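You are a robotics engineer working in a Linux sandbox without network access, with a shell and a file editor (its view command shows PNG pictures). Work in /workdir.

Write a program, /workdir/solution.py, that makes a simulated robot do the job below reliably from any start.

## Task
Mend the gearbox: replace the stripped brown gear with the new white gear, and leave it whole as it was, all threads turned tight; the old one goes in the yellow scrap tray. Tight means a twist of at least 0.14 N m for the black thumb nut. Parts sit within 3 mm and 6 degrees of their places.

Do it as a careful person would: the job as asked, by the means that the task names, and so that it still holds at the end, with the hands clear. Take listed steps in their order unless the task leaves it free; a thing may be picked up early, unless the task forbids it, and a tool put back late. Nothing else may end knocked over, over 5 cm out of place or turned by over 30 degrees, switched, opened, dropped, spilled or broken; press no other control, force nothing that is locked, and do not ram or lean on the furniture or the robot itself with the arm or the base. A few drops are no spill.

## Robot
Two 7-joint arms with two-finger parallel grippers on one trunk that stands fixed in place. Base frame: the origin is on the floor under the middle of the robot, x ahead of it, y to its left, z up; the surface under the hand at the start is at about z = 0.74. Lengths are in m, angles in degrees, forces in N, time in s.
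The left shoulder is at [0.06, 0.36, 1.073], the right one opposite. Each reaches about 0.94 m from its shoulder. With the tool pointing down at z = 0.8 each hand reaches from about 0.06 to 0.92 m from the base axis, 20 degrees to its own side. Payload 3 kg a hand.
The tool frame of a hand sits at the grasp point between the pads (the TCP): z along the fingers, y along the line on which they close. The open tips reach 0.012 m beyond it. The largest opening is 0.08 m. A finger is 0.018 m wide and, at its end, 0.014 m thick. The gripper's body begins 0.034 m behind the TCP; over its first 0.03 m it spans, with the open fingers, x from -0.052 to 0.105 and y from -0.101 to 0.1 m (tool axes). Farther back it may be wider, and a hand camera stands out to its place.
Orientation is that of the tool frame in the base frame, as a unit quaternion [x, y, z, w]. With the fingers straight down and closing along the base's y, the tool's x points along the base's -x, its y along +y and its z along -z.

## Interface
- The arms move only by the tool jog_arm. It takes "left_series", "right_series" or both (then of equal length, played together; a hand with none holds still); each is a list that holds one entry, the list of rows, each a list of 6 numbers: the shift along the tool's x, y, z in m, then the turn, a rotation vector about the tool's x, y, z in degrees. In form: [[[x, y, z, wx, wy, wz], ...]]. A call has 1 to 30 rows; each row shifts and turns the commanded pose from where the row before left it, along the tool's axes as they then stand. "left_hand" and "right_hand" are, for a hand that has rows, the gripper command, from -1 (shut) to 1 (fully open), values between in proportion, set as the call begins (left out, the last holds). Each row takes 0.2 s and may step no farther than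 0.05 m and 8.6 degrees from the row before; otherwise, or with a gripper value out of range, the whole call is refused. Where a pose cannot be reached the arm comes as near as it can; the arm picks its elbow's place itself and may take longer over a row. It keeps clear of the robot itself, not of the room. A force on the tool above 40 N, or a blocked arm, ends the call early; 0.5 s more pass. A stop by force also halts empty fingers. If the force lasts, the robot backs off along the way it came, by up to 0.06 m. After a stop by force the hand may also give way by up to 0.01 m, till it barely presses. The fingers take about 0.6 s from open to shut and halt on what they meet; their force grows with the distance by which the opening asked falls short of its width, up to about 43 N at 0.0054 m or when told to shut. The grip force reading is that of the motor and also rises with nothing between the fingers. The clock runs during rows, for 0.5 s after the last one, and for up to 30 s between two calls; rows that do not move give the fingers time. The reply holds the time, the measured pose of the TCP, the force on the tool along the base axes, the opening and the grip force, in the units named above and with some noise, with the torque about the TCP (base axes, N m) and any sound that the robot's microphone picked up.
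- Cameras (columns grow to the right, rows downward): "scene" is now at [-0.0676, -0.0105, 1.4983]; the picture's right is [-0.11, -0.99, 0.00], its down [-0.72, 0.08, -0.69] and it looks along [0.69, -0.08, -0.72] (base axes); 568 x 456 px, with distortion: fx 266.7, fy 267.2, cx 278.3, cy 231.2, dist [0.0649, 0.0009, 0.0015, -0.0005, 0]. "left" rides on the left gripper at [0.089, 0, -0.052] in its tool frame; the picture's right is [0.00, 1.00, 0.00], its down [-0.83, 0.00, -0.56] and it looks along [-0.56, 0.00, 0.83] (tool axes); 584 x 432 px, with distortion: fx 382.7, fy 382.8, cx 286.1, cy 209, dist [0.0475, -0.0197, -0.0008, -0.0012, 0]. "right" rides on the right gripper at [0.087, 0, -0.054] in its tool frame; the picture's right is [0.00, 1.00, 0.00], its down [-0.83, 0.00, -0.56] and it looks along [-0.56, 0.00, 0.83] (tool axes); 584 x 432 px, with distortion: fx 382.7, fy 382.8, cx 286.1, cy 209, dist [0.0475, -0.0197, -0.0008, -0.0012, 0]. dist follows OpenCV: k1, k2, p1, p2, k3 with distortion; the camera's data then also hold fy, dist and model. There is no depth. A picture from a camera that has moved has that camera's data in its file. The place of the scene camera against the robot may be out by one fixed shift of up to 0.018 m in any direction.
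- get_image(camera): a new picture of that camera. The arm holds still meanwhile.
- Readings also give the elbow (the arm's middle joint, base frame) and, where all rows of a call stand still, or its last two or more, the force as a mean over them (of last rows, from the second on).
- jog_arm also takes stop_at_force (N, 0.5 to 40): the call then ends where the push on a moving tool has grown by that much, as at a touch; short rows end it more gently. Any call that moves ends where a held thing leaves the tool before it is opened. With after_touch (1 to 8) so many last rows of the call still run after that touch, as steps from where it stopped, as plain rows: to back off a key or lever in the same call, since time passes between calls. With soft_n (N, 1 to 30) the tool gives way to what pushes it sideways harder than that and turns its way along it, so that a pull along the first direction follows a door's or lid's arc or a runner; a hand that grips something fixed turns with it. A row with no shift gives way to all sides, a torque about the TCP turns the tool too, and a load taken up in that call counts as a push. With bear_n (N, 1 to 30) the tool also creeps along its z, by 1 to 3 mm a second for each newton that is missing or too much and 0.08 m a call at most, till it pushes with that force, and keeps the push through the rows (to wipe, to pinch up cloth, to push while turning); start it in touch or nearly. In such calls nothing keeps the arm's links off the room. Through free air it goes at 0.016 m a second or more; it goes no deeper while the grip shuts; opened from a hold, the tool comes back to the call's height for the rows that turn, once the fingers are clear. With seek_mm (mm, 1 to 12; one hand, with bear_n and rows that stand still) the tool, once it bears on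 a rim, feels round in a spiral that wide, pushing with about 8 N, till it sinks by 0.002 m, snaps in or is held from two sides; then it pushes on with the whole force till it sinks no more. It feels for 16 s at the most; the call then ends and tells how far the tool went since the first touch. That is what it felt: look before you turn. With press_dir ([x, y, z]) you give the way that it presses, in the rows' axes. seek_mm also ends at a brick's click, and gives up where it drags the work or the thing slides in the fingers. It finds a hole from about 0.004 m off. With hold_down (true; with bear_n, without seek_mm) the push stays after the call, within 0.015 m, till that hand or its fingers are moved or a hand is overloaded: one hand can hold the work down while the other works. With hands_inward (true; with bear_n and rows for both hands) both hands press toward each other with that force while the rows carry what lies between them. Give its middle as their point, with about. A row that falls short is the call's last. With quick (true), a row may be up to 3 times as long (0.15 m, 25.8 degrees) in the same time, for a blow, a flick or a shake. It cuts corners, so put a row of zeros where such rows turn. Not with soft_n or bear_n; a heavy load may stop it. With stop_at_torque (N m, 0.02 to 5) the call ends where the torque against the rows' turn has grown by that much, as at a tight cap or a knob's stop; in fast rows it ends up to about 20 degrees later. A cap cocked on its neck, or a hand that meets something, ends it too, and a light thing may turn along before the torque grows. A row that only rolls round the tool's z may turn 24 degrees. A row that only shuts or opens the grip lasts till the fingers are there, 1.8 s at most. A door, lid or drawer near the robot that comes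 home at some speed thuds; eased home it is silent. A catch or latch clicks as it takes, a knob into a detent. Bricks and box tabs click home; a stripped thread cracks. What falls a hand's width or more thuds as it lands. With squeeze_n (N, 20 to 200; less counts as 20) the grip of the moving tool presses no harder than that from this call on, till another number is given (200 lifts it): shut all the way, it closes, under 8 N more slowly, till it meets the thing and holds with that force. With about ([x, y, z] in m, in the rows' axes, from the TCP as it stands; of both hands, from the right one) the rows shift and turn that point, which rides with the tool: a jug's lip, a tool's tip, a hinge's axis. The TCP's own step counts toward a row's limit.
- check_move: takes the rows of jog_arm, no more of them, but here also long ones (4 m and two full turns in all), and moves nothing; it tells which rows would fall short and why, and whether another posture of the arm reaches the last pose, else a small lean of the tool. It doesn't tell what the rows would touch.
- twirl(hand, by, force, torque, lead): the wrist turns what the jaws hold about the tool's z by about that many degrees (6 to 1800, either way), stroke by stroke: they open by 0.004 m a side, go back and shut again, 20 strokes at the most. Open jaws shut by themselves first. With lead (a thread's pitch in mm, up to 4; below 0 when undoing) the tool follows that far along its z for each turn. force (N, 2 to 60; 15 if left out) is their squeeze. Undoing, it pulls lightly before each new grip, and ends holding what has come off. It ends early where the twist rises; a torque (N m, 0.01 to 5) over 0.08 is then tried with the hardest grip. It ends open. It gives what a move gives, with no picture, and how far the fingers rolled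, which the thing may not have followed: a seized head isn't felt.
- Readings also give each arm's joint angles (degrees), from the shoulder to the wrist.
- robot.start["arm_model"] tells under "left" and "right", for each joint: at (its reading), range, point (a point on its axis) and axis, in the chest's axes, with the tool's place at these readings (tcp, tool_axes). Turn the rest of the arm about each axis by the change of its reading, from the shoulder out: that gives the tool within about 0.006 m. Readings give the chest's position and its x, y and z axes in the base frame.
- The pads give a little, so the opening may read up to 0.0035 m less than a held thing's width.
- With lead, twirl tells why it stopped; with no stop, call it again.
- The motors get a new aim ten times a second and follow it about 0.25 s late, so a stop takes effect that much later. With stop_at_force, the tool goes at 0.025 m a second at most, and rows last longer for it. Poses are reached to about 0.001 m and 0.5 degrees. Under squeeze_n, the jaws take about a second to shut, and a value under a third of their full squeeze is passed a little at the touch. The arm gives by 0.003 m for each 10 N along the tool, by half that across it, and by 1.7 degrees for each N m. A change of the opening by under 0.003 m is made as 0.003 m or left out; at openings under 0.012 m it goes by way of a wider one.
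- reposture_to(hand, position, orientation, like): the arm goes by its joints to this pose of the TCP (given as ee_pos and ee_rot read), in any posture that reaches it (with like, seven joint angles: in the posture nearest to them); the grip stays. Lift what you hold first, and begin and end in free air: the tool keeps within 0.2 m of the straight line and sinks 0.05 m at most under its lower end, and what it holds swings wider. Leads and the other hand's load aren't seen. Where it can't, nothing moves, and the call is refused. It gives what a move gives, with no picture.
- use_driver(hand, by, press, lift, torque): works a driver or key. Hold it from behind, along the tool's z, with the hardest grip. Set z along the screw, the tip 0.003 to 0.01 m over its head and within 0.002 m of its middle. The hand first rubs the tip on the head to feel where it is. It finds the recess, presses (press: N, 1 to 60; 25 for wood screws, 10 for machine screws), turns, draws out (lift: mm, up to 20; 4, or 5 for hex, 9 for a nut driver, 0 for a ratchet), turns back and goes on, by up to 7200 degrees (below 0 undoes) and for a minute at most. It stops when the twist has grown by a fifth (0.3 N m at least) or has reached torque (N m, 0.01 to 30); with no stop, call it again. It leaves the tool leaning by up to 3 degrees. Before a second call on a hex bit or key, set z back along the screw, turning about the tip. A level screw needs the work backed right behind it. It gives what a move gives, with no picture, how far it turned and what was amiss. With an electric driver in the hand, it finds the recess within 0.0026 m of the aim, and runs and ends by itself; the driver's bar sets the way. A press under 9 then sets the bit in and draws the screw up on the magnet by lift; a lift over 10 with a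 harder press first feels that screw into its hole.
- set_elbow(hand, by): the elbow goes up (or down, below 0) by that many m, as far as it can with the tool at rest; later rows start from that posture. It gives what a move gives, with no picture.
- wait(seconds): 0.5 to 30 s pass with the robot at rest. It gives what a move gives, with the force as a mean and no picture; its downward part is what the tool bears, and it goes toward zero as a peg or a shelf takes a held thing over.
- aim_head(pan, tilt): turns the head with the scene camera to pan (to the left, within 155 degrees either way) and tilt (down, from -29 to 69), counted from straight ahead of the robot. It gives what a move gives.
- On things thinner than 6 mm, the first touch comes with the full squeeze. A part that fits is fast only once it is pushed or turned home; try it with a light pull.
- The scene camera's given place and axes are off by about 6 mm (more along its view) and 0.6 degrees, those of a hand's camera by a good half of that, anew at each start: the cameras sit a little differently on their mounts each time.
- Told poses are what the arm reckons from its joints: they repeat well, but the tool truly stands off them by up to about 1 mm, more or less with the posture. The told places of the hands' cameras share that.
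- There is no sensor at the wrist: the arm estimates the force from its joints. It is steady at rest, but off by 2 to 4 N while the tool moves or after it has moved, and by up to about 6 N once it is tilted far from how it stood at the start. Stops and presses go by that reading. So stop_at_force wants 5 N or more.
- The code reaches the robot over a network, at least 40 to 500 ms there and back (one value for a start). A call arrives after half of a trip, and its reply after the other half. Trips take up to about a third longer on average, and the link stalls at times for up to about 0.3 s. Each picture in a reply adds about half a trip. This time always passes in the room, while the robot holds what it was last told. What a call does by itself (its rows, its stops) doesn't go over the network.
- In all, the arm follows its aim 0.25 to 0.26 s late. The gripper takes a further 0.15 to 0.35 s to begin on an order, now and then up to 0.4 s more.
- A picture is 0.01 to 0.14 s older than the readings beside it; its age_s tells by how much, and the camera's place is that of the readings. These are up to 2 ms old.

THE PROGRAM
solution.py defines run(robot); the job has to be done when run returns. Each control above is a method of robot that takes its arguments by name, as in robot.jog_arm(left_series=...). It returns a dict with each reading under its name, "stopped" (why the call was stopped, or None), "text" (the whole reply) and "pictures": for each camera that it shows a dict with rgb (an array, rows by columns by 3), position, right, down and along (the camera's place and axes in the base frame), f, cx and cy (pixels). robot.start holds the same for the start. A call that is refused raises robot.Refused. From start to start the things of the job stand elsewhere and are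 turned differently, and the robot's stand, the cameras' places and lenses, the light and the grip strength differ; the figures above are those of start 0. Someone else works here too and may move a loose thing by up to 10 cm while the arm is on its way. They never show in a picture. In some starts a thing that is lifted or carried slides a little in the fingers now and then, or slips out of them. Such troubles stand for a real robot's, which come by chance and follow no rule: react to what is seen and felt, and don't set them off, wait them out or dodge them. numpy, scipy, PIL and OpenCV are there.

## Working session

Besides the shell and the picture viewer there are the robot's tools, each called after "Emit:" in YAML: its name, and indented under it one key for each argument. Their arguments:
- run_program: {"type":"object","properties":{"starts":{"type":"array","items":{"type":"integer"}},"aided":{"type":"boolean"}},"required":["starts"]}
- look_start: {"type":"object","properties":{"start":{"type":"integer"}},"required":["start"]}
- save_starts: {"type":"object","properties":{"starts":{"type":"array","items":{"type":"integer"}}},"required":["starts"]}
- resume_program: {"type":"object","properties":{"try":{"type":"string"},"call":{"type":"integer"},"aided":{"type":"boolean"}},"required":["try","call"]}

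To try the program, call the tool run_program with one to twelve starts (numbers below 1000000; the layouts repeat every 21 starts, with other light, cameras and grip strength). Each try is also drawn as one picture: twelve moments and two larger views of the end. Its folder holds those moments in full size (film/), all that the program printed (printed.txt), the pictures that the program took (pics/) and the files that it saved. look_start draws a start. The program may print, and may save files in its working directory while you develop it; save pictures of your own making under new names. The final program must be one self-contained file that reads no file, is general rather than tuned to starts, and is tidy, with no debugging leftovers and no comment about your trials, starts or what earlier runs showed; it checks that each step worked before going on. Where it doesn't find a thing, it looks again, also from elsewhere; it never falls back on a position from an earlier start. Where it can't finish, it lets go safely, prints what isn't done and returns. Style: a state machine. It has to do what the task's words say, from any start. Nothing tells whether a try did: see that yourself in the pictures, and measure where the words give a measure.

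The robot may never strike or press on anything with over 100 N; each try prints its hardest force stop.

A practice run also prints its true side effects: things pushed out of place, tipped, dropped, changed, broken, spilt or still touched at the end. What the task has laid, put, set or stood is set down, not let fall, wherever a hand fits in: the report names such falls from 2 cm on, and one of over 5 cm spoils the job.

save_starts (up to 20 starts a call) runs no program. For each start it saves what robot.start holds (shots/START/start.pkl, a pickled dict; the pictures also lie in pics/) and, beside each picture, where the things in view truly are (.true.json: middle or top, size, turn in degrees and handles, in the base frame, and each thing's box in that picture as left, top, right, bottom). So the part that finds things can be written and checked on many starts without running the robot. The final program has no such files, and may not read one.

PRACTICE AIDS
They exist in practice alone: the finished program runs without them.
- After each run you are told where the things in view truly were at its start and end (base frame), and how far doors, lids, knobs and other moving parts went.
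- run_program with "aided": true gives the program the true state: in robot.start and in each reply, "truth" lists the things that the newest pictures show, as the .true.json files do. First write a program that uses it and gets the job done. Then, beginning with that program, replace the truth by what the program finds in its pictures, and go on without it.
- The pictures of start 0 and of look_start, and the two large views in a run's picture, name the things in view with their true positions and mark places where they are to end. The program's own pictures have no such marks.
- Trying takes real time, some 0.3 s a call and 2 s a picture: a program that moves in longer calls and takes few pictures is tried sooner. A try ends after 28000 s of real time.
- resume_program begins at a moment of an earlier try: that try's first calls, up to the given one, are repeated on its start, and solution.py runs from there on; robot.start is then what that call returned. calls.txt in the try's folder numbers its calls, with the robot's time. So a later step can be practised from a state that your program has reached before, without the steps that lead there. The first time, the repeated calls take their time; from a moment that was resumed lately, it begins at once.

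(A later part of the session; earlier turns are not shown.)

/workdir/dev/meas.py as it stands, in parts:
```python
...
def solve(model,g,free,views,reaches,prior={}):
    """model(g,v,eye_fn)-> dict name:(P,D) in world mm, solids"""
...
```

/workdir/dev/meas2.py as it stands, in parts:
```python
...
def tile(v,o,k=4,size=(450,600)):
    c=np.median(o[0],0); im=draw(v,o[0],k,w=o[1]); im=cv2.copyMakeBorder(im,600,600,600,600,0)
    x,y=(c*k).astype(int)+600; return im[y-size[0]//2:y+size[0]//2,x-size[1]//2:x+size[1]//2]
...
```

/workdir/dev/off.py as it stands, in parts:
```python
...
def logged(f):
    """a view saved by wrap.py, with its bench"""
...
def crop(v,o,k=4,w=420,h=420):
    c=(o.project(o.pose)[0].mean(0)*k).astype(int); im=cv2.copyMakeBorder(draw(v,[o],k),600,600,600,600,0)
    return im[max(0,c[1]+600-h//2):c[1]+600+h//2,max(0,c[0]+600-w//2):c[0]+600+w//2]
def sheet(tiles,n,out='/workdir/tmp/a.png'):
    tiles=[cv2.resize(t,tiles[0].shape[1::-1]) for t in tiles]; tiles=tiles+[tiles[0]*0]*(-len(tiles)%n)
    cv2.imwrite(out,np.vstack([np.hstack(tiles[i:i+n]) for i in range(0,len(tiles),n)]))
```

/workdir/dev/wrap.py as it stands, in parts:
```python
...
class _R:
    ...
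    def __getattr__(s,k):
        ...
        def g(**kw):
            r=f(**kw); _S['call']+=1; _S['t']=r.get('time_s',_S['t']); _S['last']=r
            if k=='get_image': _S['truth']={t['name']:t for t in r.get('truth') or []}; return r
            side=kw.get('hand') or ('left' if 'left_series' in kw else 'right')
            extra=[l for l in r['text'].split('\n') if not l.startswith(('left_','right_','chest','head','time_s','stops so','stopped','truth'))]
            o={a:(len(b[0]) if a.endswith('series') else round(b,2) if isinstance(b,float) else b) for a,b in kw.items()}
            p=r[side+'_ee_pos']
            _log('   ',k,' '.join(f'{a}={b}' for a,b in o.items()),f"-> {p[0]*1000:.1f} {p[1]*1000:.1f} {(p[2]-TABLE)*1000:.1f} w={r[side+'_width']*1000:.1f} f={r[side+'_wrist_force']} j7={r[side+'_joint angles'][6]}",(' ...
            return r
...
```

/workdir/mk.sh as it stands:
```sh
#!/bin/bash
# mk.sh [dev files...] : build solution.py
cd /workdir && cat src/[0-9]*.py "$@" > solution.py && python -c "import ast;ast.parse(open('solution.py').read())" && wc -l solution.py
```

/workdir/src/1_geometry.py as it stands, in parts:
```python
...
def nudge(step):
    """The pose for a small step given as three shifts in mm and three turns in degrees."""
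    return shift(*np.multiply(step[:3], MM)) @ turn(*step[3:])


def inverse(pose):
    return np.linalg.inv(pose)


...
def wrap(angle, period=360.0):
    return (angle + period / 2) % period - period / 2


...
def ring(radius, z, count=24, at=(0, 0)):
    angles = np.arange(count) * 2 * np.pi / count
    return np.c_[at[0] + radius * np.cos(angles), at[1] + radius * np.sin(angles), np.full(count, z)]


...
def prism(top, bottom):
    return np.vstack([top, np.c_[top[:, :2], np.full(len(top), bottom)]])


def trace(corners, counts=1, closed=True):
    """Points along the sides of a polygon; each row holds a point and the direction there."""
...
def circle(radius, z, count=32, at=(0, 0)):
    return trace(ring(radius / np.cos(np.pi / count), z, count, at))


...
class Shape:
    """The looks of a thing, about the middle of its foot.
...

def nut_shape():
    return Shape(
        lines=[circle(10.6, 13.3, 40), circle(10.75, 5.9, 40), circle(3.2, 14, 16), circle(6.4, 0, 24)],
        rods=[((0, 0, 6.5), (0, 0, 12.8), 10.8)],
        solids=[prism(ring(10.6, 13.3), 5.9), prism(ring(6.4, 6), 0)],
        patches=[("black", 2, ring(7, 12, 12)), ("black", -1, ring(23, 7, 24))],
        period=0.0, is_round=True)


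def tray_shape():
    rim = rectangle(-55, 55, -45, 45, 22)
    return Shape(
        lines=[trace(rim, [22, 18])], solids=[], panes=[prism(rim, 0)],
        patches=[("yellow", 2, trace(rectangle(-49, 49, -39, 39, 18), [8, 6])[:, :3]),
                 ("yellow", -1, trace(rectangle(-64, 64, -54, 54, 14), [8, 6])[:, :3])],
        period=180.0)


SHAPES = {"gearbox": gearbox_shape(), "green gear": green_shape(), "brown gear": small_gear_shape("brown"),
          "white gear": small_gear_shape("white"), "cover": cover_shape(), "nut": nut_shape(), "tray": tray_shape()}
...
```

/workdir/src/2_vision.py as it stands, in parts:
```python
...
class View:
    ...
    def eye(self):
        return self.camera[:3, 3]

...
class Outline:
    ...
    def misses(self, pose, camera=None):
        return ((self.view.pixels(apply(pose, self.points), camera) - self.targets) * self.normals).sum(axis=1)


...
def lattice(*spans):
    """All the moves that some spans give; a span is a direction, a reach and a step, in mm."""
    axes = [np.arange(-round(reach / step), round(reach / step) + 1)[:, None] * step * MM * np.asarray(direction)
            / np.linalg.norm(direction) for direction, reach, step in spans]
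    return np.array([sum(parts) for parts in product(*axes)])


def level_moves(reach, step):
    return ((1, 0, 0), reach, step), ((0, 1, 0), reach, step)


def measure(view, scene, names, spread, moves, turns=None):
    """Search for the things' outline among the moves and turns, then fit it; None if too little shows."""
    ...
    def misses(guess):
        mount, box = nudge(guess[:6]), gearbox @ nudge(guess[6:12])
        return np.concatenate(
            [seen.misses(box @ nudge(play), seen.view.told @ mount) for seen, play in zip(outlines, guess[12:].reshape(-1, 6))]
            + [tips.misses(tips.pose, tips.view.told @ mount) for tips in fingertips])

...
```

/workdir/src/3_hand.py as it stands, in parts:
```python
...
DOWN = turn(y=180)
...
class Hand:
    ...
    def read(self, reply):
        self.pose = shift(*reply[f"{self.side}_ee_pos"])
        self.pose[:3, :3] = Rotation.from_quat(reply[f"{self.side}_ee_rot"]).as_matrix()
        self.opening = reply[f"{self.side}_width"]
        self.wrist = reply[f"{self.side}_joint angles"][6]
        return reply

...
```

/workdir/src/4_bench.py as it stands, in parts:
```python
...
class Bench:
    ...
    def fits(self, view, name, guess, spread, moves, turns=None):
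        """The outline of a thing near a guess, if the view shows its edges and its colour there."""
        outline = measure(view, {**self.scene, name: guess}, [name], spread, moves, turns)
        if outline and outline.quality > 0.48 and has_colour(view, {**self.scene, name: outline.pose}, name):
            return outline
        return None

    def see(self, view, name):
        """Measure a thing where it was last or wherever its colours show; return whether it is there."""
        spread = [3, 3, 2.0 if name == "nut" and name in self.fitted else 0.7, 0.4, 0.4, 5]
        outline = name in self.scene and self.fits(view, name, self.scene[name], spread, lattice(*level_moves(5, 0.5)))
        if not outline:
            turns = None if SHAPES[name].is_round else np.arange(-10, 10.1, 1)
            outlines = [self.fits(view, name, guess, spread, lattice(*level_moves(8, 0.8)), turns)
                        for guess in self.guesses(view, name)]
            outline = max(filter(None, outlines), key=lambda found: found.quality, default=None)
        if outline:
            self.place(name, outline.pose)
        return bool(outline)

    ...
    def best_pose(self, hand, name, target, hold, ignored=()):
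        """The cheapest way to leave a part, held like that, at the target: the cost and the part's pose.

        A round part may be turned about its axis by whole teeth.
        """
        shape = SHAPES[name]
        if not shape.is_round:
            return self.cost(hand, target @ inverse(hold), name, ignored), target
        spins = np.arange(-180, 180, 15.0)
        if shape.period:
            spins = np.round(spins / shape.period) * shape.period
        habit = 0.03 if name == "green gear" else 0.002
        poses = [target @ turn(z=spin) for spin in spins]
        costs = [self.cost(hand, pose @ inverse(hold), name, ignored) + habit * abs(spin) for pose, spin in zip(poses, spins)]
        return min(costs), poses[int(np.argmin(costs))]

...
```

View /workdir/tmp/a.png

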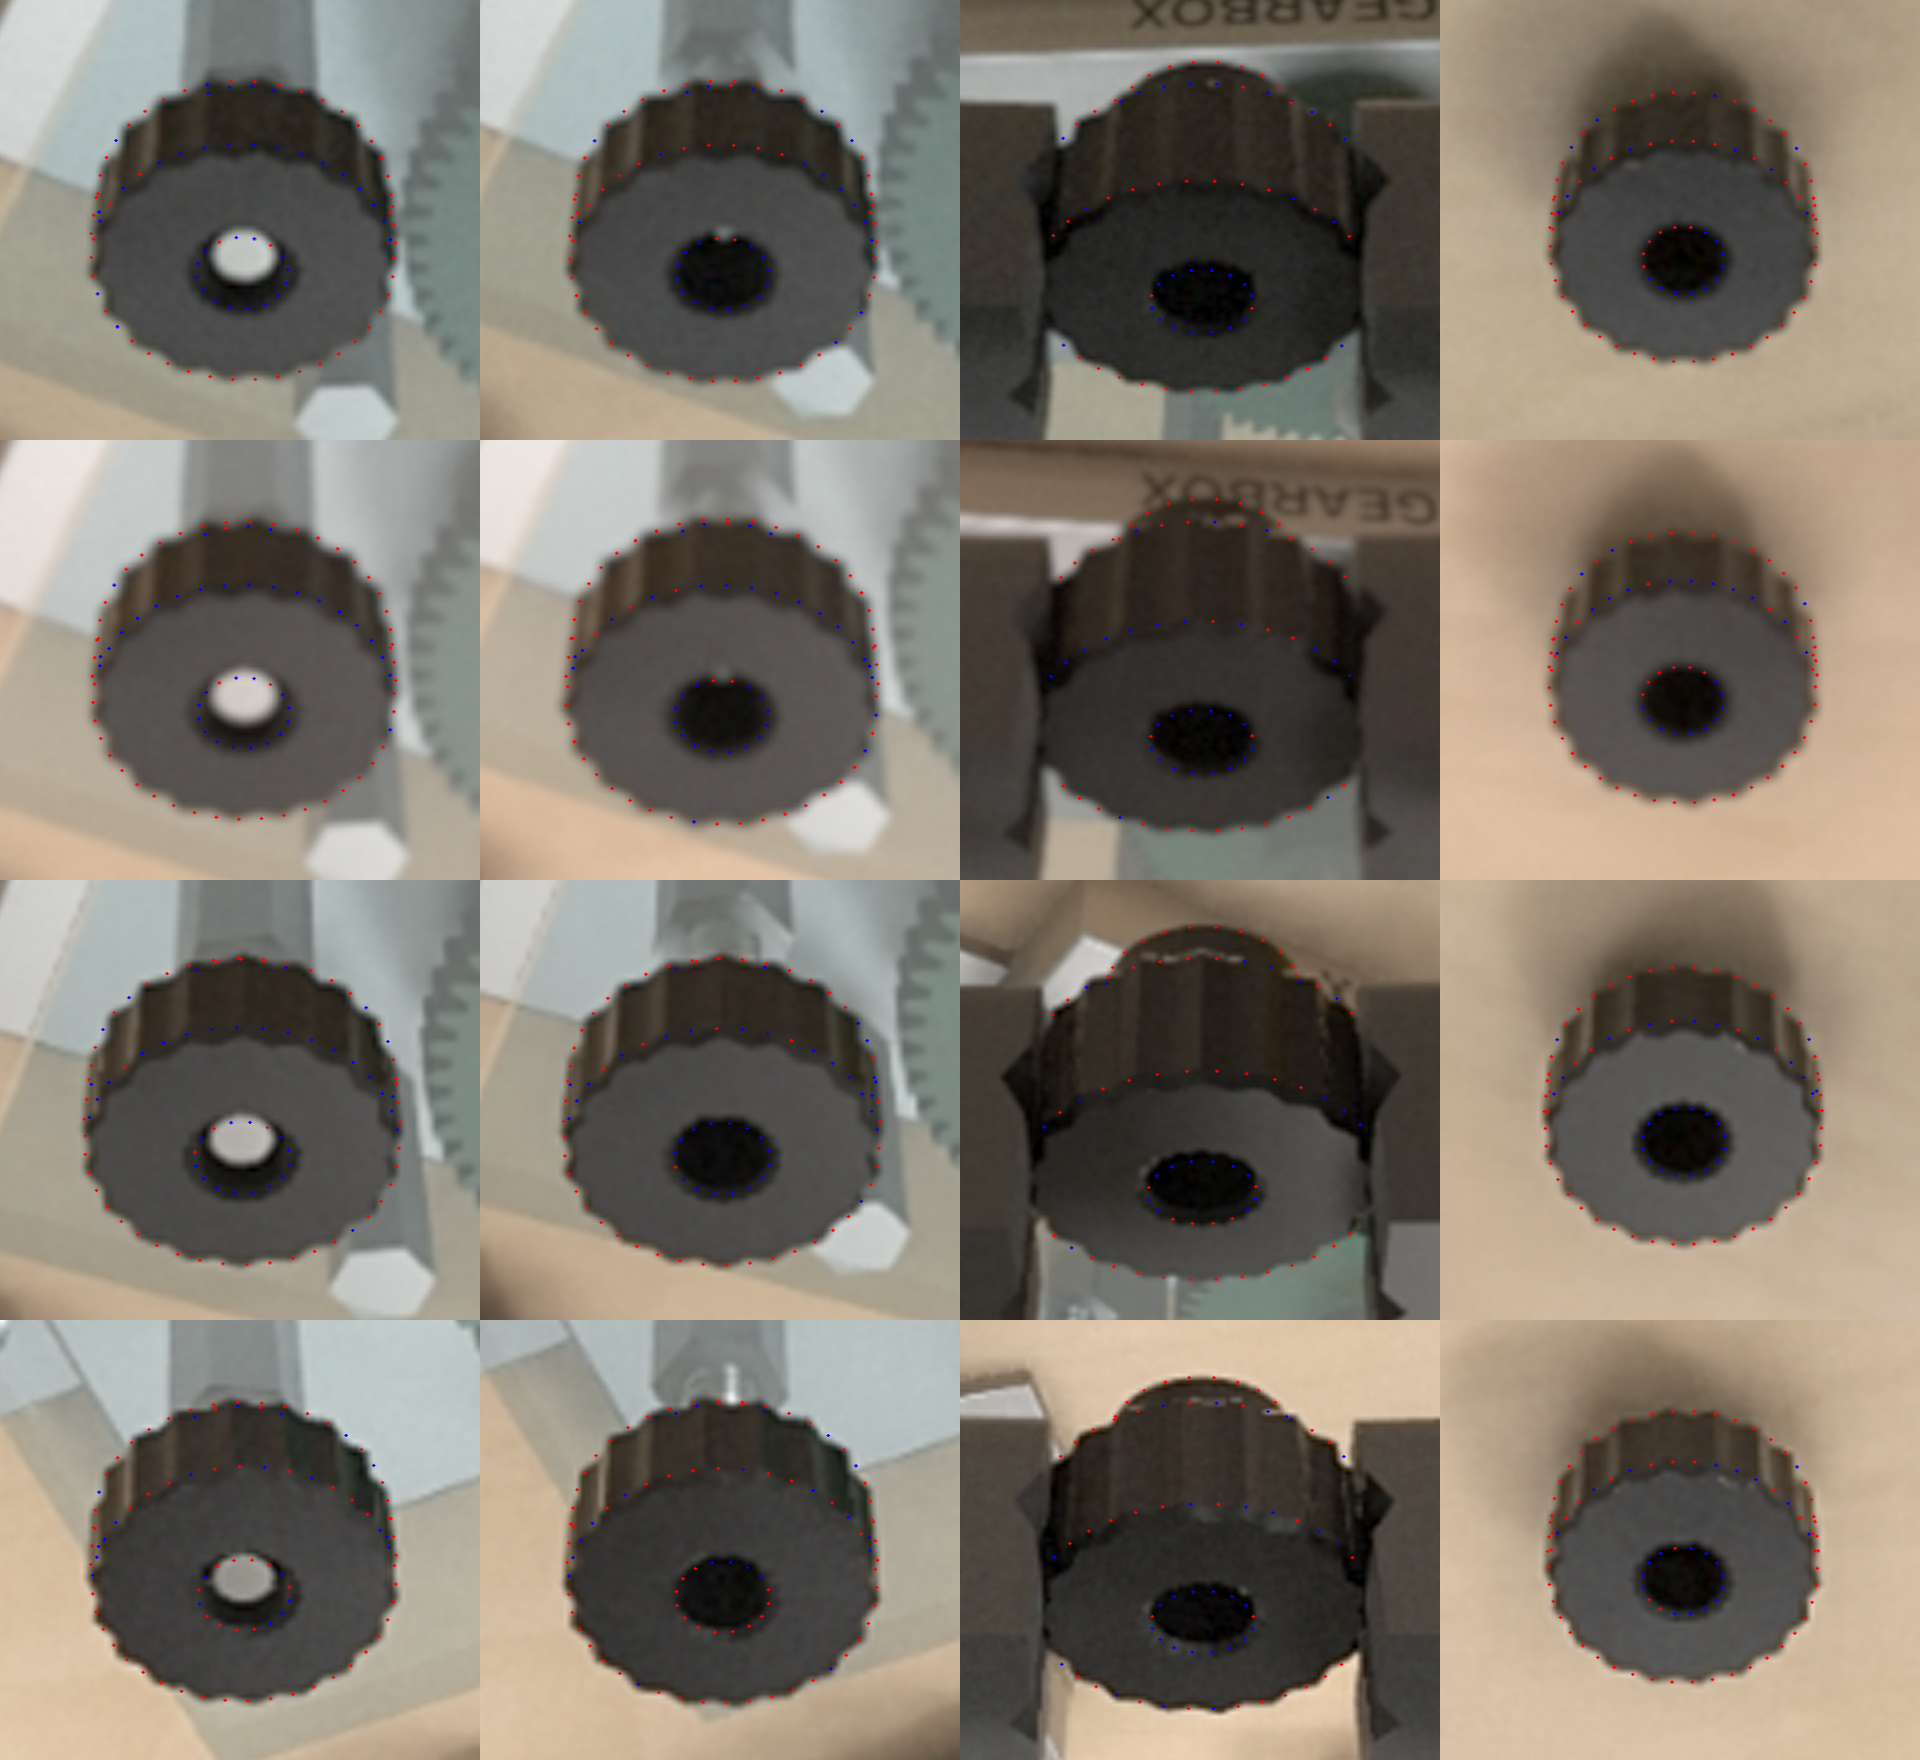

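```bash
cd /workdir/dev && cat > t12.py <<'EOF'
from off import *
import off
def nut(n=20,peak=10.9,val=10.3,top=13.9,bot=6.0,hole=3.5,collar=6.4,ptop=None,vtop=None):
    def fl(z,p,v):
        a=np.arange(2*n)*np.pi/n; r=np.tile([p,v],n); return trace(np.c_[r*np.cos(a),r*np.sin(a),np.full(2*n,z)])
    return Shape(lines=[fl(top,ptop or peak,vtop or val),fl(bot,peak,val),circle(hole,14,16),circle(collar,0,24)],
        solids=[prism(ring(val+0.1,top),bot),prism(ring(collar,6),0)],
        patches=[("black", 2, ring(7, 12, 12)), ("black", -1, ring(23, 7, 24))],period=360/n,is_round=True)
V=[logged(f'../runs/012_start{s}/v{i:03d}.pkl') for s in (0,12,7,1) for i in (9,10,11,12,13)]
def ev(**k):
    SHAPES['nut']=nut(**k); return [measure(v,v.bench.scene,['nut'],[3,3,2,.4,.4,5],lattice(*level_moves(2,0.5))) for v in V]
if __name__=='__main__':
    for n in (16,18,20,22,24): print(n,np.mean([o.quality for o in ev(n=n)]).round(3))
EOF
python t12.py
```

```text
16 0.606
18 0.671
20 0.61
22 0.598
24 0.594
```

```bash
cd /workdir/dev && cat > t13.py <<'EOF'
from t12 import *
P=dict(n=18,peak=10.9,val=10.3,top=13.9,bot=6.0,hole=3.5,collar=6.4,ptop=10.9,vtop=10.3)
keys=[k for k in P if k!='n']
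# joint least squares on shape with poses held by seat / table heights
for it in range(5):
    outs=ev(**P); print({k:round(v,2) for k,v in P.items()},np.mean([o.quality for o in outs]).round(3),np.min([o.quality for o in outs]).round(3))
    base=SHAPES['nut'].lines.copy(); D=[(nut(**{**P,k:P[k]+0.01}).lines[:,:3]-base[:,:3])/0.01 for k in keys]
    A=[];B=[];W=[]
    for j,o in enumerate(outs):
        idx=[np.argmin(np.linalg.norm(base[:,:3]-p,axis=1)) for p in o.points]; r=o.misses(o.pose); J=np.zeros((len(r),len(keys)+4*len(outs)))
        for i,d in enumerate(D):
            pts=o.points; o.points=pts+0.01*d[idx]; J[:,i]=(o.misses(o.pose)-r)/0.01; o.points=pts
        for i,ax in enumerate((0,1,2,5)): J[:,len(keys)+4*j+i]=(o.misses(o.pose@nudge(np.eye(6)[ax]*0.01))-r)/0.01
        A.append(J);B.append(r);W.append(o.weights/(1+(r/0.6)**2))
        # height priors
        v=V[j]; k=j%5
        if k in (0,4):
            z=v.hand.gearbox[2,3]+(0.043 if k==0 else 0); row=np.zeros((1,J.shape[1])); row[0,len(keys)+4*j+2]=1; A.append(row);B.append([(o.pose[2,3]-z)*1000]);W.append([30])
    A=np.vstack(A);B=np.concatenate(B);W=np.concatenate(W)
    x=np.linalg.solve(A.T*W@A+1e-2*np.eye(A.shape[1]),-(A.T*W)@B)
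    for i,k in enumerate(keys): P[k]+=float(x[i])
for v,o in zip(V,outs): print(v.name[-16:],round(o.quality,2),vec(inverse(v.hand.gearbox)@o.pose)[:3] if not v.hand.load else vec(inverse(DOWN)@inverse(v.tool)@o.pose)[:3])
sheet([crop(v,o,4,440,400) for v,o in zip(V,outs)][:10],5)
EOF
python t13.py
```

```text
{'n': 18, 'peak': 10.9, 'val': 10.3, 'top': 13.9, 'bot': 6.0, 'hole': 3.5, 'collar': 6.4, 'ptop': 10.9, 'vtop': 10.3} 0.671 0.558
{'n': 18, 'peak': 10.91, 'val': 10.31, 'top': 13.71, 'bot': 6.03, 'hole': 3.52, 'collar': 6.4, 'ptop': 10.89, 'vtop': 10.29} 0.69 0.571
{'n': 18, 'peak': 10.94, 'val': 10.35, 'top': 13.52, 'bot': 5.95, 'hole': 3.6, 'collar': 6.5, 'ptop': 10.92, 'vtop': 10.32} 0.732 0.615
{'n': 18, 'peak': 10.96, 'val': 10.38, 'top': 13.37, 'bot': 5.86, 'hole': 3.68, 'collar': 6.6, 'ptop': 10.94, 'vtop': 10.35} 0.768 0.688
{'n': 18, 'peak': 10.98, 'val': 10.39, 'top': 13.32, 'bot': 5.81, 'hole': 3.73, 'collar': 6.66, 'ptop': 10.95, 'vtop': 10.36} 0.774 0.667
_start0/v009.pkl 0.78 [ -0.35 -43.25  43.18]
_start0/v010.pkl 0.81 [ -0.08 -43.    45.5 ]
_start0/v011.pkl 0.78 [  0.14 -43.    47.86]
_start0/v012.pkl 0.73 [  0.02  -0.07 -14.76]
_start0/v013.pkl 0.88 [-84.68 -10.75   0.24]
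start12/v009.pkl 0.71 [  0.21 -42.41  42.42]
start12/v010.pkl 0.69 [  0.77 -42.4   44.81]
start12/v011.pkl 0.78 [  0.37 -42.58  47.36]
start12/v012.pkl 0.79 [  0.57  -0.09 -14.61]
start12/v013.pkl 0.83 [-93.67 -20.6   -0.73]
_start7/v009.pkl 0.72 [ -0.06 -43.13  43.17]
_start7/v010.pkl 0.78 [ -0.01 -42.96  45.91]
_start7/v011.pkl 0.78 [  0.04 -43.07  48.2 ]
_start7/v012.pkl 0.86 [ -0.8   -0.05 -14.6 ]
_start7/v013.pkl 0.72 [-95.01 -80.36   0.55]
_start1/v009.pkl 0.77 [  0.12 -42.83  42.84]
_start1/v010.pkl 0.77 [  0.56 -43.09  45.29]
_start1/v011.pkl 0.79 [  0.49 -42.93  48.02]
_start1/v012.pkl 0.67 [  0.6    0.03 -14.94]
_start1/v013.pkl 0.82 [-75.08 129.39  -0.02]
```

View /workdir/tmp/a.png

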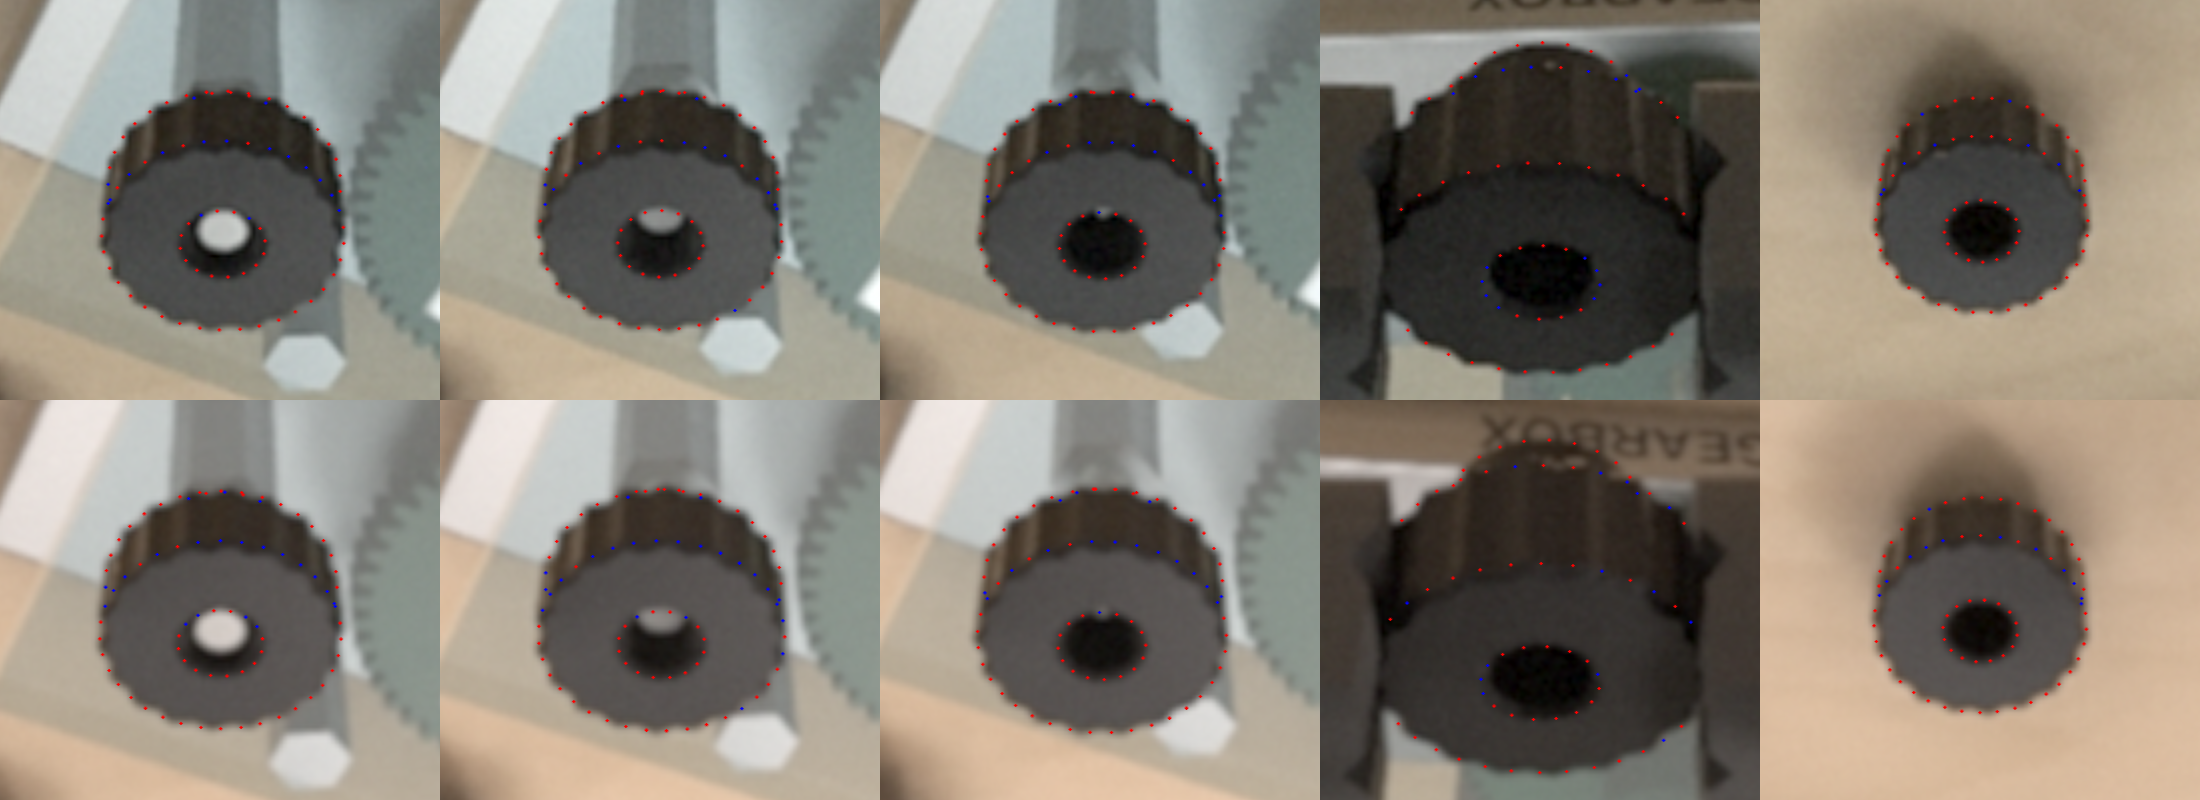

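```bash
cd /workdir && python - <<'EOF'
p='src/1_geometry.py'; s=open(p).read()
old=s[s.index('def nut_shape'):s.index('def tray_shape')]
s=s.replace(old,'''def nut_shape():
    ridges = np.tile([[11.0, 11.0, 1], [10.4, 10.4, 1]], (18, 1))
    return Shape(
        lines=[trace(ring(1, z, 36) * ridges) for z in (5.8, 13.3)] + [circle(3.7, 14, 16), circle(6.7, 0, 24)],
        solids=[prism(ring(10.5, 13.3), 5.8), prism(ring(6.7, 6), 0)],
        patches=[("black", 2, ring(7, 12, 12)), ("black", -1, ring(23, 7, 24))],
        period=360 / 18, is_round=True)


''')
open(p,'w').write(s)
p='src/4_bench.py'; s=open(p).read()
s=s.replace('''        spins = np.arange(-180, 180, 15.0)
        if shape.period:
            spins = np.round(spins / shape.period) * shape.period
''','''        spins = np.unique(np.round(np.arange(-180, 180, 15.0) / shape.period)) * shape.period
''')
s=s.replace('''        outline = name in self.scene and self.fits(view, name, self.scene[name], spread, lattice(*level_moves(5, 0.5)))
''','''        outline = name in self.scene and self.fits(view, name, self.scene[name], spread, lattice(*level_moves(5, 0.5)))
''')
open(p,'w').write(s)
p='dev/wrap.py'; s=open(p).read()
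s=s.replace("'stopped','truth'))]","'stopped','truth','left joints','right joints'))]")
open(p,'w').write(s)
EOF
./mk.sh dev/wrap.py
```

```text
1411 solution.py
```

Emit:
run_program:
  starts: [0,12,7,1]
  aided: true

```text
start 0: the program ran to its end; ended at 357 s after 92 calls; force stops 0; side effects: none; picture: runs/013_start0/film.png
truly, at the start (base frame, m): new white gear middle [0.629, 0.123, 0.751], turned -67.0 degrees; large green gear middle [0.735, 0.021, 0.766], turned -90.0 degrees; clear gearbox cover middle [0.735, 0.028, 0.788], turned -90.0 degrees; black thumb nut middle [0.735, -0.022, 0.79], turned -90.0 degrees; stripped brown gear middle [0.735, 0.052, 0.765], turned -90.0 degrees; scrap top [0.666, -0.131, 0.744], turned -66.0 degrees; yellow scrap tray middle [0.666, -0.131, 0.751], turned -66.0 degrees; cross screwdriver middle [0.845, -0.11, 0.755], turned -82.0 degrees; white block middle [0.838, 0.194, 0.752], turned -22.0 degrees; green block middle [0.843, 0.246, 0.752], turned -39.0 degrees; orange block middle [0.843, 0.142, 0.752], turned -5.0 degrees; parts scale tare button middle [0.874, -0.325, 0.759], slid to -0.0 (shut 0.0, open 0.002); front carton flap middle [0.878, 0.387, 0.825], turned to 25.0 degrees (shut 180.0, open 0.0)
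truly, at the end (base frame, m): new white gear middle [0.629, 0.123, 0.751], turned -67.0 degrees; large green gear middle [0.6, -0.038, 0.752], turned -90.0 degrees; clear gearbox cover middle [0.78, -0.272, 0.75], turned -90.0 degrees; black thumb nut middle [0.65, 0.01, 0.747], turned 127.0 degrees; stripped brown gear middle [0.722, 0.169, 0.751], turned -17.0 degrees; scrap top [0.666, -0.131, 0.744], turned -66.0 degrees
truly, parts that move: parts scale tare button slides from 0 (shut) to 2 (open) mm: -0 at the start, -0 to -0 on the way, -0 at the end; front carton flap turns from 180 (shut) to 0 (open) degrees: 25 at the start, 25 to 25 on the way, 25 at the end; belt speed dial turns from -120 (shut) to 120 (open) degrees: 0 at the start, 0 to 0 on the way, 0 at the end; belt toggle switch turns from 0 (shut) to 25 (open) degrees: 0 at the start, 0 to 0 on the way, 0 at the end
While trying to put the brown gear in the tray: the brown gear does not sit right in the fingers.
While trying to put the brown gear in the tray: the brown gear does not sit right in the fingers.
While trying to put the brown gear in the tray: the brown gear does not sit right in the fingers.
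While trying to put the brown gear in the tray: the brown gear does not sit right in the fingers.
While trying to put the brown gear in the tray: the brown gear does not sit right in the fingers.
While trying to put the brown gear in the tray: the brown gear does not sit right in the fingers.
While clearing up: the brown gear does not sit right in the fingers.
Not done: put the brown gear in the tray; fit the white gear; fit the green gear; put the cover on; start the thumb nut on its stud; tighten the thumb nut; check the finished work.
t 356.4

start 12: the program ran to its end; ended at 407 s after 110 calls; force stops 0; side effects: none; picture: runs/013_start12/film.png
truly, at the start (base frame, m): new white gear middle [0.798, 0.16, 0.751], turned -97.0 degrees; large green gear middle [0.785, 0.021, 0.766], turned -90.0 degrees; clear gearbox cover middle [0.785, 0.028, 0.788], turned -90.0 degrees; black thumb nut middle [0.785, -0.022, 0.79], turned -90.0 degrees; stripped brown gear middle [0.785, 0.052, 0.765], turned -90.0 degrees; scrap top [0.733, -0.127, 0.744], turned -60.0 degrees; yellow scrap tray middle [0.733, -0.127, 0.751], turned -60.0 degrees; cross screwdriver middle [0.895, -0.11, 0.755], turned -82.0 degrees
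truly, at the end (base frame, m): new white gear middle [0.781, 0.31, 0.751], turned -98.0 degrees; large green gear middle [0.68, 0.07, 0.752], turned -90.0 degrees; clear gearbox cover middle [0.701, 0.198, 0.75], turned -90.0 degrees; stripped brown gear middle [0.732, -0.128, 0.755], turned -93.0 degrees; scrap top [0.733, -0.127, 0.744], turned -59.0 degrees
truly, parts that move: parts scale tare button slides from 0 (shut) to 2 (open) mm: -0 at the start, -0 to -0 on the way, -0 at the end; belt speed dial turns from -120 (shut) to 120 (open) degrees: 0 at the start, 0 to 0 on the way, 0 at the end; belt toggle switch turns from 0 (shut) to 25 (open) degrees: 0 at the start, 0 to 0 on the way, 0 at the end; front carton flap turns from 180 (shut) to 0 (open) degrees: 25 at the start, 25 to 25 on the way, 25 at the end
While trying to fit the white gear: the fingers have not closed on the white gear.
While trying to fit the white gear: the white gear does not sit right in the fingers.
While trying to fit the white gear: the white gear does not sit right in the fingers.
While trying to fit the white gear: the white gear does not sit right in the fingers.
While trying to fit the white gear: the white gear does not sit right in the fingers.
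While trying to fit the white gear: the white gear does not sit right in the fingers.
While clearing up: the white gear does not sit right in the fingers.
Not done: fit the white gear; fit the green gear; put the cover on; start the thumb nut on its stud; tighten the thumb nut; check the finished work.
t 407.1

start 7: the program ran to its end; ended at 354 s after 103 calls; force stops 0; side effects: none; picture: runs/013_start7/film.png
truly, at the start (base frame, m): new white gear middle [0.643, 0.11, 0.751], turned -12.0 degrees; large green gear middle [0.685, -0.079, 0.766], turned -90.0 degrees; clear gearbox cover middle [0.685, -0.072, 0.788], turned -90.0 degrees; black thumb nut middle [0.685, -0.122, 0.79], turned -90.0 degrees; stripped brown gear middle [0.685, -0.048, 0.765], turned -90.0 degrees; scrap top [0.577, -0.054, 0.744], turned -157.0 degrees; front carton flap middle [0.828, 0.287, 0.825], turned to 25.0 degrees (shut 180.0, open 0.0); parts scale tare button middle [0.824, -0.425, 0.759], slid to -0.0 (shut 0.0, open 0.002); green block middle [0.793, 0.146, 0.752], turned -39.0 degrees; cross screwdriver middle [0.795, -0.21, 0.755], turned -82.0 degrees; white block middle [0.788, 0.094, 0.752], turned -22.0 degrees; right carton flap middle [0.902, 0.206, 0.827], turned to 38.0 degrees (shut 180.0, open 0.0); orange block middle [0.793, 0.042, 0.752], turned -5.0 degrees; yellow scrap tray middle [0.577, -0.054, 0.751], turned -157.0 degrees; red block middle [0.835, 0.15, 0.752], turned -90.0 degrees; yellow block middle [0.84, 0.098, 0.752], turned -73.0 degrees
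truly, at the end (base frame, m): new white gear middle [0.59, -0.23, 0.751], turned -40.0 degrees; large green gear middle [0.57, 0.059, 0.752], turned -90.0 degrees; clear gearbox cover middle [0.679, -0.262, 0.75], turned -90.0 degrees; black thumb nut middle [0.59, -0.16, 0.747], turned 170.0 degrees; stripped brown gear middle [0.575, -0.055, 0.755], turned -100.0 degrees; scrap top [0.577, -0.054, 0.744], turned -157.0 degrees
truly, parts that move: front carton flap turns from 180 (shut) to 0 (open) degrees: 25 at the start, 25 to 25 on the way, 25 at the end; parts scale tare button slides from 0 (shut) to 2 (open) mm: -0 at the start, -0 to -0 on the way, -0 at the end; right carton flap turns from 180 (shut) to 0 (open) degrees: 38 at the start, 38 to 38 on the way, 38 at the end; belt speed dial turns from -120 (shut) to 120 (open) degrees: 0 at the start, 0 to 0 on the way, 0 at the end; belt toggle switch turns from 0 (shut) to 25 (open) degrees: 0 at the start, 0 to 0 on the way, 0 at the end
While trying to fit the white gear: the white gear does not sit right in the fingers.
While trying to fit the white gear: the white gear does not sit right in the fingers.
While trying to fit the white gear: the white gear does not sit right in the fingers.
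While trying to fit the white gear: the white gear does not sit right in the fingers.
While trying to fit the white gear: the white gear does not sit right in the fingers.
While trying to fit the white gear: the white gear does not sit right in the fingers.
While clearing up: the white gear does not sit right in the fingers.
Not done: fit the white gear; fit the green gear; put the cover on; start the thumb nut on its stud; tighten the thumb nut; check the finished work.
t 354.0

start 1: the program ran to its end; ended at 372 s after 105 calls; force stops 0; side effects: none; picture: runs/013_start1/film.png
truly, at the start (base frame, m): new white gear middle [0.674, 0.087, 0.751], turned 99.0 degrees; large green gear middle [0.785, 0.071, 0.766], turned -90.0 degrees; clear gearbox cover middle [0.785, 0.078, 0.788], turned -90.0 degrees; black thumb nut middle [0.785, 0.028, 0.79], turned -90.0 degrees; stripped brown gear middle [0.785, 0.102, 0.765], turned -90.0 degrees; scrap top [0.753, -0.12, 0.744], turned -60.0 degrees; yellow scrap tray middle [0.753, -0.12, 0.751], turned -60.0 degrees
truly, at the end (base frame, m): new white gear middle [0.691, 0.25, 0.751], turned 123.0 degrees; large green gear middle [0.69, -0.001, 0.752], turned -90.0 degrees; clear gearbox cover middle [0.779, 0.267, 0.75], turned -90.0 degrees; black thumb nut middle [0.698, 0.18, 0.747], turned -55.0 degrees; stripped brown gear middle [0.75, -0.122, 0.755], turned -43.0 degrees; scrap top [0.753, -0.12, 0.744], turned -60.0 degrees
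truly, parts that move: belt speed dial turns from -120 (shut) to 120 (open) degrees: 0 at the start, 0 to 0 on the way, 0 at the end; belt toggle switch turns from 0 (shut) to 25 (open) degrees: 0 at the start, 0 to 0 on the way, 0 at the end; right carton flap turns from 180 (shut) to 0 (open) degrees: 38 at the start, 38 to 38 on the way, 38 at the end; parts scale tare button slides from 0 (shut) to 2 (open) mm: -0 at the start, -0 to -0 on the way, -0 at the end
While trying to fit the white gear: the white gear does not sit right in the fingers.
While trying to fit the white gear: the white gear does not sit right in the fingers.
While trying to fit the white gear: the white gear does not sit right in the fingers.
While trying to fit the white gear: the white gear does not sit right in the fingers.
While trying to fit the white gear: the white gear does not sit right in the fingers.
While trying to fit the white gear: the white gear does not sit right in the fingers.
While clearing up: the white gear does not sit right in the fingers.
Not done: fit the white gear; fit the green gear; put the cover on; start the thumb nut on its stud; tighten the thumb nut; check the finished work.
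t 371.6
```

```bash
cd /workdir && sed -n '/STATE scrap_brown/,$p' runs/013_start12/log.txt | head -75 | cut -c1-200; echo; sed -n '/STATE scrap_brown/,$p' runs/013_start0/log.txt | grep -B3 -A3 -m2 "see_load False" | cut -c1-200
```

```text
 314.1 #61  STATE scrap_brown
 318.2 #62      jog_arm left_series=13 -> 418.7 459.3 310.5 w=23.7 f=[0.6, 0.5, 0.0] j7=-16.1  
 322.2 #63      jog_arm right_series=12 right_hand=1.0 -> 728.1 -129.2 139.2 w=80.0 f=[-1.3, -0.5, -0.1] j7=-7.4  
 322.2 #64    LOOK v020 right (727.8 -129.1 139.2 h19.1 t0.1) load None
 322.2 #64        measure gearbox 122 q=0.92 (784.8 21.0 0.1 h0.0 t0.1) from (784.5 20.8 0.4 h-0.0 t0.1) 
 322.2 #64        measure tray 80 q=0.72 (731.3 -128.2 -0.4 h120.6 t0.1) from (729.4 -129.1 -0.4 h120.5 t0.1) TRUE(733 -127 0 y-60 t0)
 322.2 #64      see tray True ['brown gear'] 0.0s
 322.2 #64    choose brown gear 9.1 left (782.1 54.5 39.3 h-43.0 t17.9) 0.2s
 326.3 #65      jog_arm right_series=12 -> 420.1 -458.9 310.6 w=80.0 f=[0.3, -1.8, 0.6] j7=0.5  
 330.2 #66      jog_arm left_series=15 left_hand=-0.4 -> 779.3 54.4 82.2 w=23.7 f=[0.1, -0.6, -2.3] j7=-17.6  
 330.2 #67    LOOK v021 left (780.0 54.1 82.4 h-43.2 t17.8) load None
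 330.2 #67        measure gearbox 224 q=0.89 (784.1 20.3 1.7 h-0.3 t0.2) from (784.0 19.7 1.5 h-0.3 t0.1) 
 330.2 #67        measure brown gear 211 q=0.65 (784.2 51.2 15.4 h-0.3 t0.3) from (784.3 51.3 15.7 h-0.3 t0.2) TRUE(785 52 14 y-90 t0)
 330.2 #67      see brown gear True ['brown gear'] 0.1s
 333.5 #68      jog_arm left_series=9 stop_at_force=8.0 -> 781.7 53.3 40.4 w=23.7 f=[-0.2, -0.7, -0.2] j7=-17.2  
 335.3 #69      jog_arm left_series=3 left_hand=-1.0 -> 781.7 53.4 40.4 w=12.2 f=[-0.4, -1.0, -0.3] j7=-17.2  
 338.3 #70      jog_arm left_series=11 stop_at_force=12 -> 781.6 53.4 94.9 w=12.2 f=[0.8, -0.2, -0.9] j7=-17.1  
 340.7 #71      jog_arm left_series=8 -> 728.2 -125.1 96.0 w=12.2 f=[1.6, 0.7, -1.4] j7=-4.2  
 340.7 #72    LOOK v022 left (728.5 -125.2 96.1 h-44.6 t17.8) load brown gear
 340.7 #72        measure brown gear 147 q=0.49 (731.2 -127.9 71.1 h-1.2 t0.2) from (731.1 -127.5 71.1 h-2.2 t0.2) TRUE(732 -127 70 y-92 t0)
 340.7 #72      see_load True [ -4.02  -0.05 -24.95] tilt 17.8 0.1s
 340.7 #72        measure gearbox 27 q=1.00 (784.5 19.9 1.4 h-0.2 t0.1) from (784.0 19.7 1.5 h-0.3 t0.1) 
 340.7 #72        measure tray 72 q=0.85 (732.6 -128.8 0.2 h120.0 t0.1) from (731.3 -128.2 -0.4 h120.6 t0.1) TRUE(733 -127 0 y-60 t0)
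 340.7 #72      see tray True [] 0.0s
 346.1 #73      jog_arm left_series=19 stop_at_force=7 -> 729.5 -125.9 30.3 w=12.2 f=[2.3, 1.1, 0.2] j7=-5.6 STOP stopped in row 19 (left hand): the force on the tool changed by as much as was asked; 
 346.1 #73    lower True off [ 0.92 -0.41  1.32]
 347.9 #74      jog_arm left_series=3 left_hand=-0.4 -> 729.5 -125.9 30.3 w=24.3 f=[2.5, 1.2, -0.5] j7=-5.6  
 349.5 #75      jog_arm left_series=4 -> 728.2 -125.2 81.3 w=24.3 f=[0.7, 1.5, -2.0] j7=-5.3  
 349.5 #76    LOOK v023 left (728.3 -125.2 81.5 h-45.5 t18.0) load None
 349.5 #76        measure brown gear 236 q=0.76 (731.4 -128.4 5.6 h-3.1 t0.2) from (732.2 -128.6 5.3 h-2.1 t0.1) TRUE(732 -128 4 y-93 t0)
 349.5 #76      see brown gear True [] 0.2s
 349.5 #76  STATE fit_white
 349.5 #76    choose white gear 2.9 left (798.1 158.9 23.7 h-15.2 t0.1) 0.2s
 352.9 #77      jog_arm left_series=8 left_hand=-0.4 -> 799.2 158.8 82.9 w=24.3 f=[1.5, -1.6, -2.0] j7=2.1  
 352.9 #78    LOOK v024 left (799.2 159.0 83.0 h-15.5 t0.1) load None
 352.9 #78        measure gearbox 121 q=0.88 (783.4 20.6 2.5 h-0.3 t0.1) from (784.0 19.7 1.5 h-0.3 t0.1) 
 352.9 #78        measure white gear 257 q=0.90 (797.8 158.9 1.3 h0.4 t0.3) from (798.0 158.9 0.7 h0.4 t0.1) TRUE(798 160 0 y-97 t0)
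 352.9 #78      see white gear True [] 0.1s
 357.0 #79      jog_arm left_series=13 stop_at_force=8.0 -> 797.6 158.8 23.9 w=24.3 f=[1.4, -0.3, 0.2] j7=2.6  
 358.8 #80      jog_arm left_series=3 left_hand=-1.0 -> 797.5 159.0 24.1 w=0.0 f=[1.8, -0.3, 0.4] j7=2.3  
 360.6 #81      jog_arm left_series=3 left_hand=-0.4 -> 797.5 159.0 24.0 w=24.0 f=[1.8, -0.2, 0.4] j7=2.3  
 360.6 #81  !!! EXC Setback('the fingers have not closed on the white gear')
 360.6 #81  STATE recover
 362.2 #82      jog_arm left_series=4 -> 797.3 158.6 82.0 w=24.0 f=[0.0, -0.8, -2.0] j7=2.3  
 362.2 #82  STATE fit_white
 362.2 #82    choose white gear 2.7 left (797.8 159.0 24.3 h-15.2 t0.3) 0.2s
 363.6 #83      jog_arm left_series=2 left_hand=-0.4 -> 798.3 159.4 81.6 w=24.0 f=[1.4, -1.2, -0.5] j7=2.2  
 363.6 #84    LOOK v025 left (798.1 159.5 81.8 h-15.1 t0.5) load None
 363.6 #84        measure gearbox 121 q=0.88 (783.3 20.6 2.5 h-0.3 t0.1) from (784.0 19.7 1.5 h-0.3 t0.1) 
 363.6 #84        measure white gear 257 q=0.01 (793.3 157.7 1.3 h-0.1 t0.3) from (797.8 158.9 1.3 h0.4 t0.3) TRUE(835 251 0 y-97 t0)
 363.6 #84        measure white gear 216 q=0.92 (834.6 249.5 0.9 h0.5 t0.2) from (836.0 250.0 0.0 h-0.0 t0.0) TRUE(835 251 0 y-97 t0)
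 363.6 #84      see white gear True [] 0.2s
 363.6 #84    choose white gear 3.2 left (833.4 249.7 24.8 h-8.1 t5.9) 0.2s
 366.4 #85      jog_arm left_series=4 left_hand=-0.4 -> 832.7 249.4 82.4 w=24.0 f=[3.3, -2.6, -1.5] j7=1.5  
 366.4 #86    LOOK v026 left (832.7 249.4 82.4 h-8.5 t5.6) load None
 366.4 #86        measure white gear 255 q=0.88 (834.0 249.6 1.3 h0.4 t0.3) from (834.6 249.5 0.9 h0.5 t0.2) TRUE(835 251 0 y-97 t0)
 366.4 #86      see white gear True [] 0.2s
 370.4 #87      jog_arm left_series=13 stop_at_force=8.0 -> 834.2 249.7 25.3 w=24.0 f=[1.0, -0.7, -1.3] j7=1.7  
 372.2 #88      jog_arm left_series=3 left_hand=-1.0 -> 834.0 249.7 25.0 w=12.2 f=[1.0, -0.8, -1.1] j7=1.7  
 375.8 #89      jog_arm left_series=14 stop_at_force=12 -> 833.6 249.9 93.9 w=12.2 f=[0.7, 0.0, -1.5] j7=1.6  
 378.3 #90      jog_arm left_series=8 -> 784.5 50.4 94.0 w=12.2 f=[2.4, 1.4, -2.0] j7=64.8  
 378.3 #91    LOOK v027 left (784.0 50.3 94.0 h40.4 t5.9) load white gear
 378.3 #91        measure white gear 142 q=0.74 (784.3 50.7 70.5 h48.7 t0.2) from (783.9 50.4 70.3 h48.7 t0.3) TRUE(785 52 69 y-49 t0)
 378.3 #91      see_load False [ -2.44   0.06 -23.55] tilt 6.1 0.1s
 378.3 #91  !!! EXC Setback('the white gear does not sit right in the fingers')
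 378.3 #91  STATE recover
 379.8 #92      jog_arm left_series=1 stop_at_force=12 -> 784.5 50.5 93.9 w=12.2 f=[1.9, 0.9, -2.1] j7=64.9  
 379.8 #92    free_spot (780.0 300.0 0.0 h-0.3 t0.0) 0.2s
 382.9 #93      jog_arm left_series=10 -> 779.8 300.5 93.1 w=12.2 f=[1.1, 1.6, -0.3] j7=-2.1  
 382.9 #94    LOOK v028 left (779.6 300.4 93.2 h-8.5 t6.4) load white gear
 382.9 #94        measure white gear 142 q=0.73 (780.1 300.4 69.7 h-0.1 t0.4) from (779.9 300.4 69.5 h-0.2 t0.3) TRUE(781 301 68 y-98 t0)
 382.9 #94      see_load False [ -2.44   0.06 -23.55] tilt 6.1 0.1s
 382.9 #94  !!! EXC Setback('the white gear does not sit right in the fingers')
 382.9 #94  STATE recover
 384.5 #95      jog_arm left_series=1 stop_at_force=12 -> 779.7 300.3 94.3 w=12.2 f=[2.3, 2.0, -1.6] j7=-2.1  

 321.3 #69      jog_arm left_series=8 -> 662.0 -132.9 92.4 w=12.2 f=[-1.0, 0.1, 0.9] j7=2.4  
 321.3 #70    LOOK v022 left (662.4 -132.3 92.4 h-37.9 t0.4) load brown gear
 321.3 #70        measure brown gear 134 q=0.65 (662.5 -132.4 69.2 h56.4 t0.2) from (662.4 -132.1 69.2 h56.3 t0.1) TRUE(663 -132 69 y-34 t0)
 321.3 #70      see_load False [ -0.26   0.19 -23.12] tilt 0.3 0.1s
 321.3 #70  !!! EXC Setback('the brown gear does not sit right in the fingers')
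 321.3 #70  STATE recover
 323.2 #71      jog_arm left_series=1 stop_at_force=12 -> 662.2 -132.4 93.0 w=12.2 f=[-0.9, -0.7, 1.0] j7=2.8  
--
 326.7 #72      jog_arm left_series=12 -> 700.9 170.1 94.0 w=12.2 f=[-0.6, -0.7, 0.2] j7=-6.8  
 326.7 #73    LOOK v023 left (700.9 169.7 94.1 h-21.2 t0.2) load brown gear
 326.7 #73        measure brown gear 134 q=0.67 (701.2 169.7 70.8 h73.3 t0.2) from (700.8 170.0 70.9 h72.9 t0.2) TRUE(701 170 70 y-17 t0)
 326.7 #73      see_load False [ -0.26   0.19 -23.12] tilt 0.3 0.1s
 326.7 #73  !!! EXC Setback('the brown gear does not sit right in the fingers')
 326.7 #73  STATE recover
 328.6 #74      jog_arm left_series=1 stop_at_force=12 -> 700.9 169.6 92.7 w=12.2 f=[-0.2, -1.2, -0.3] j7=-6.8  
```

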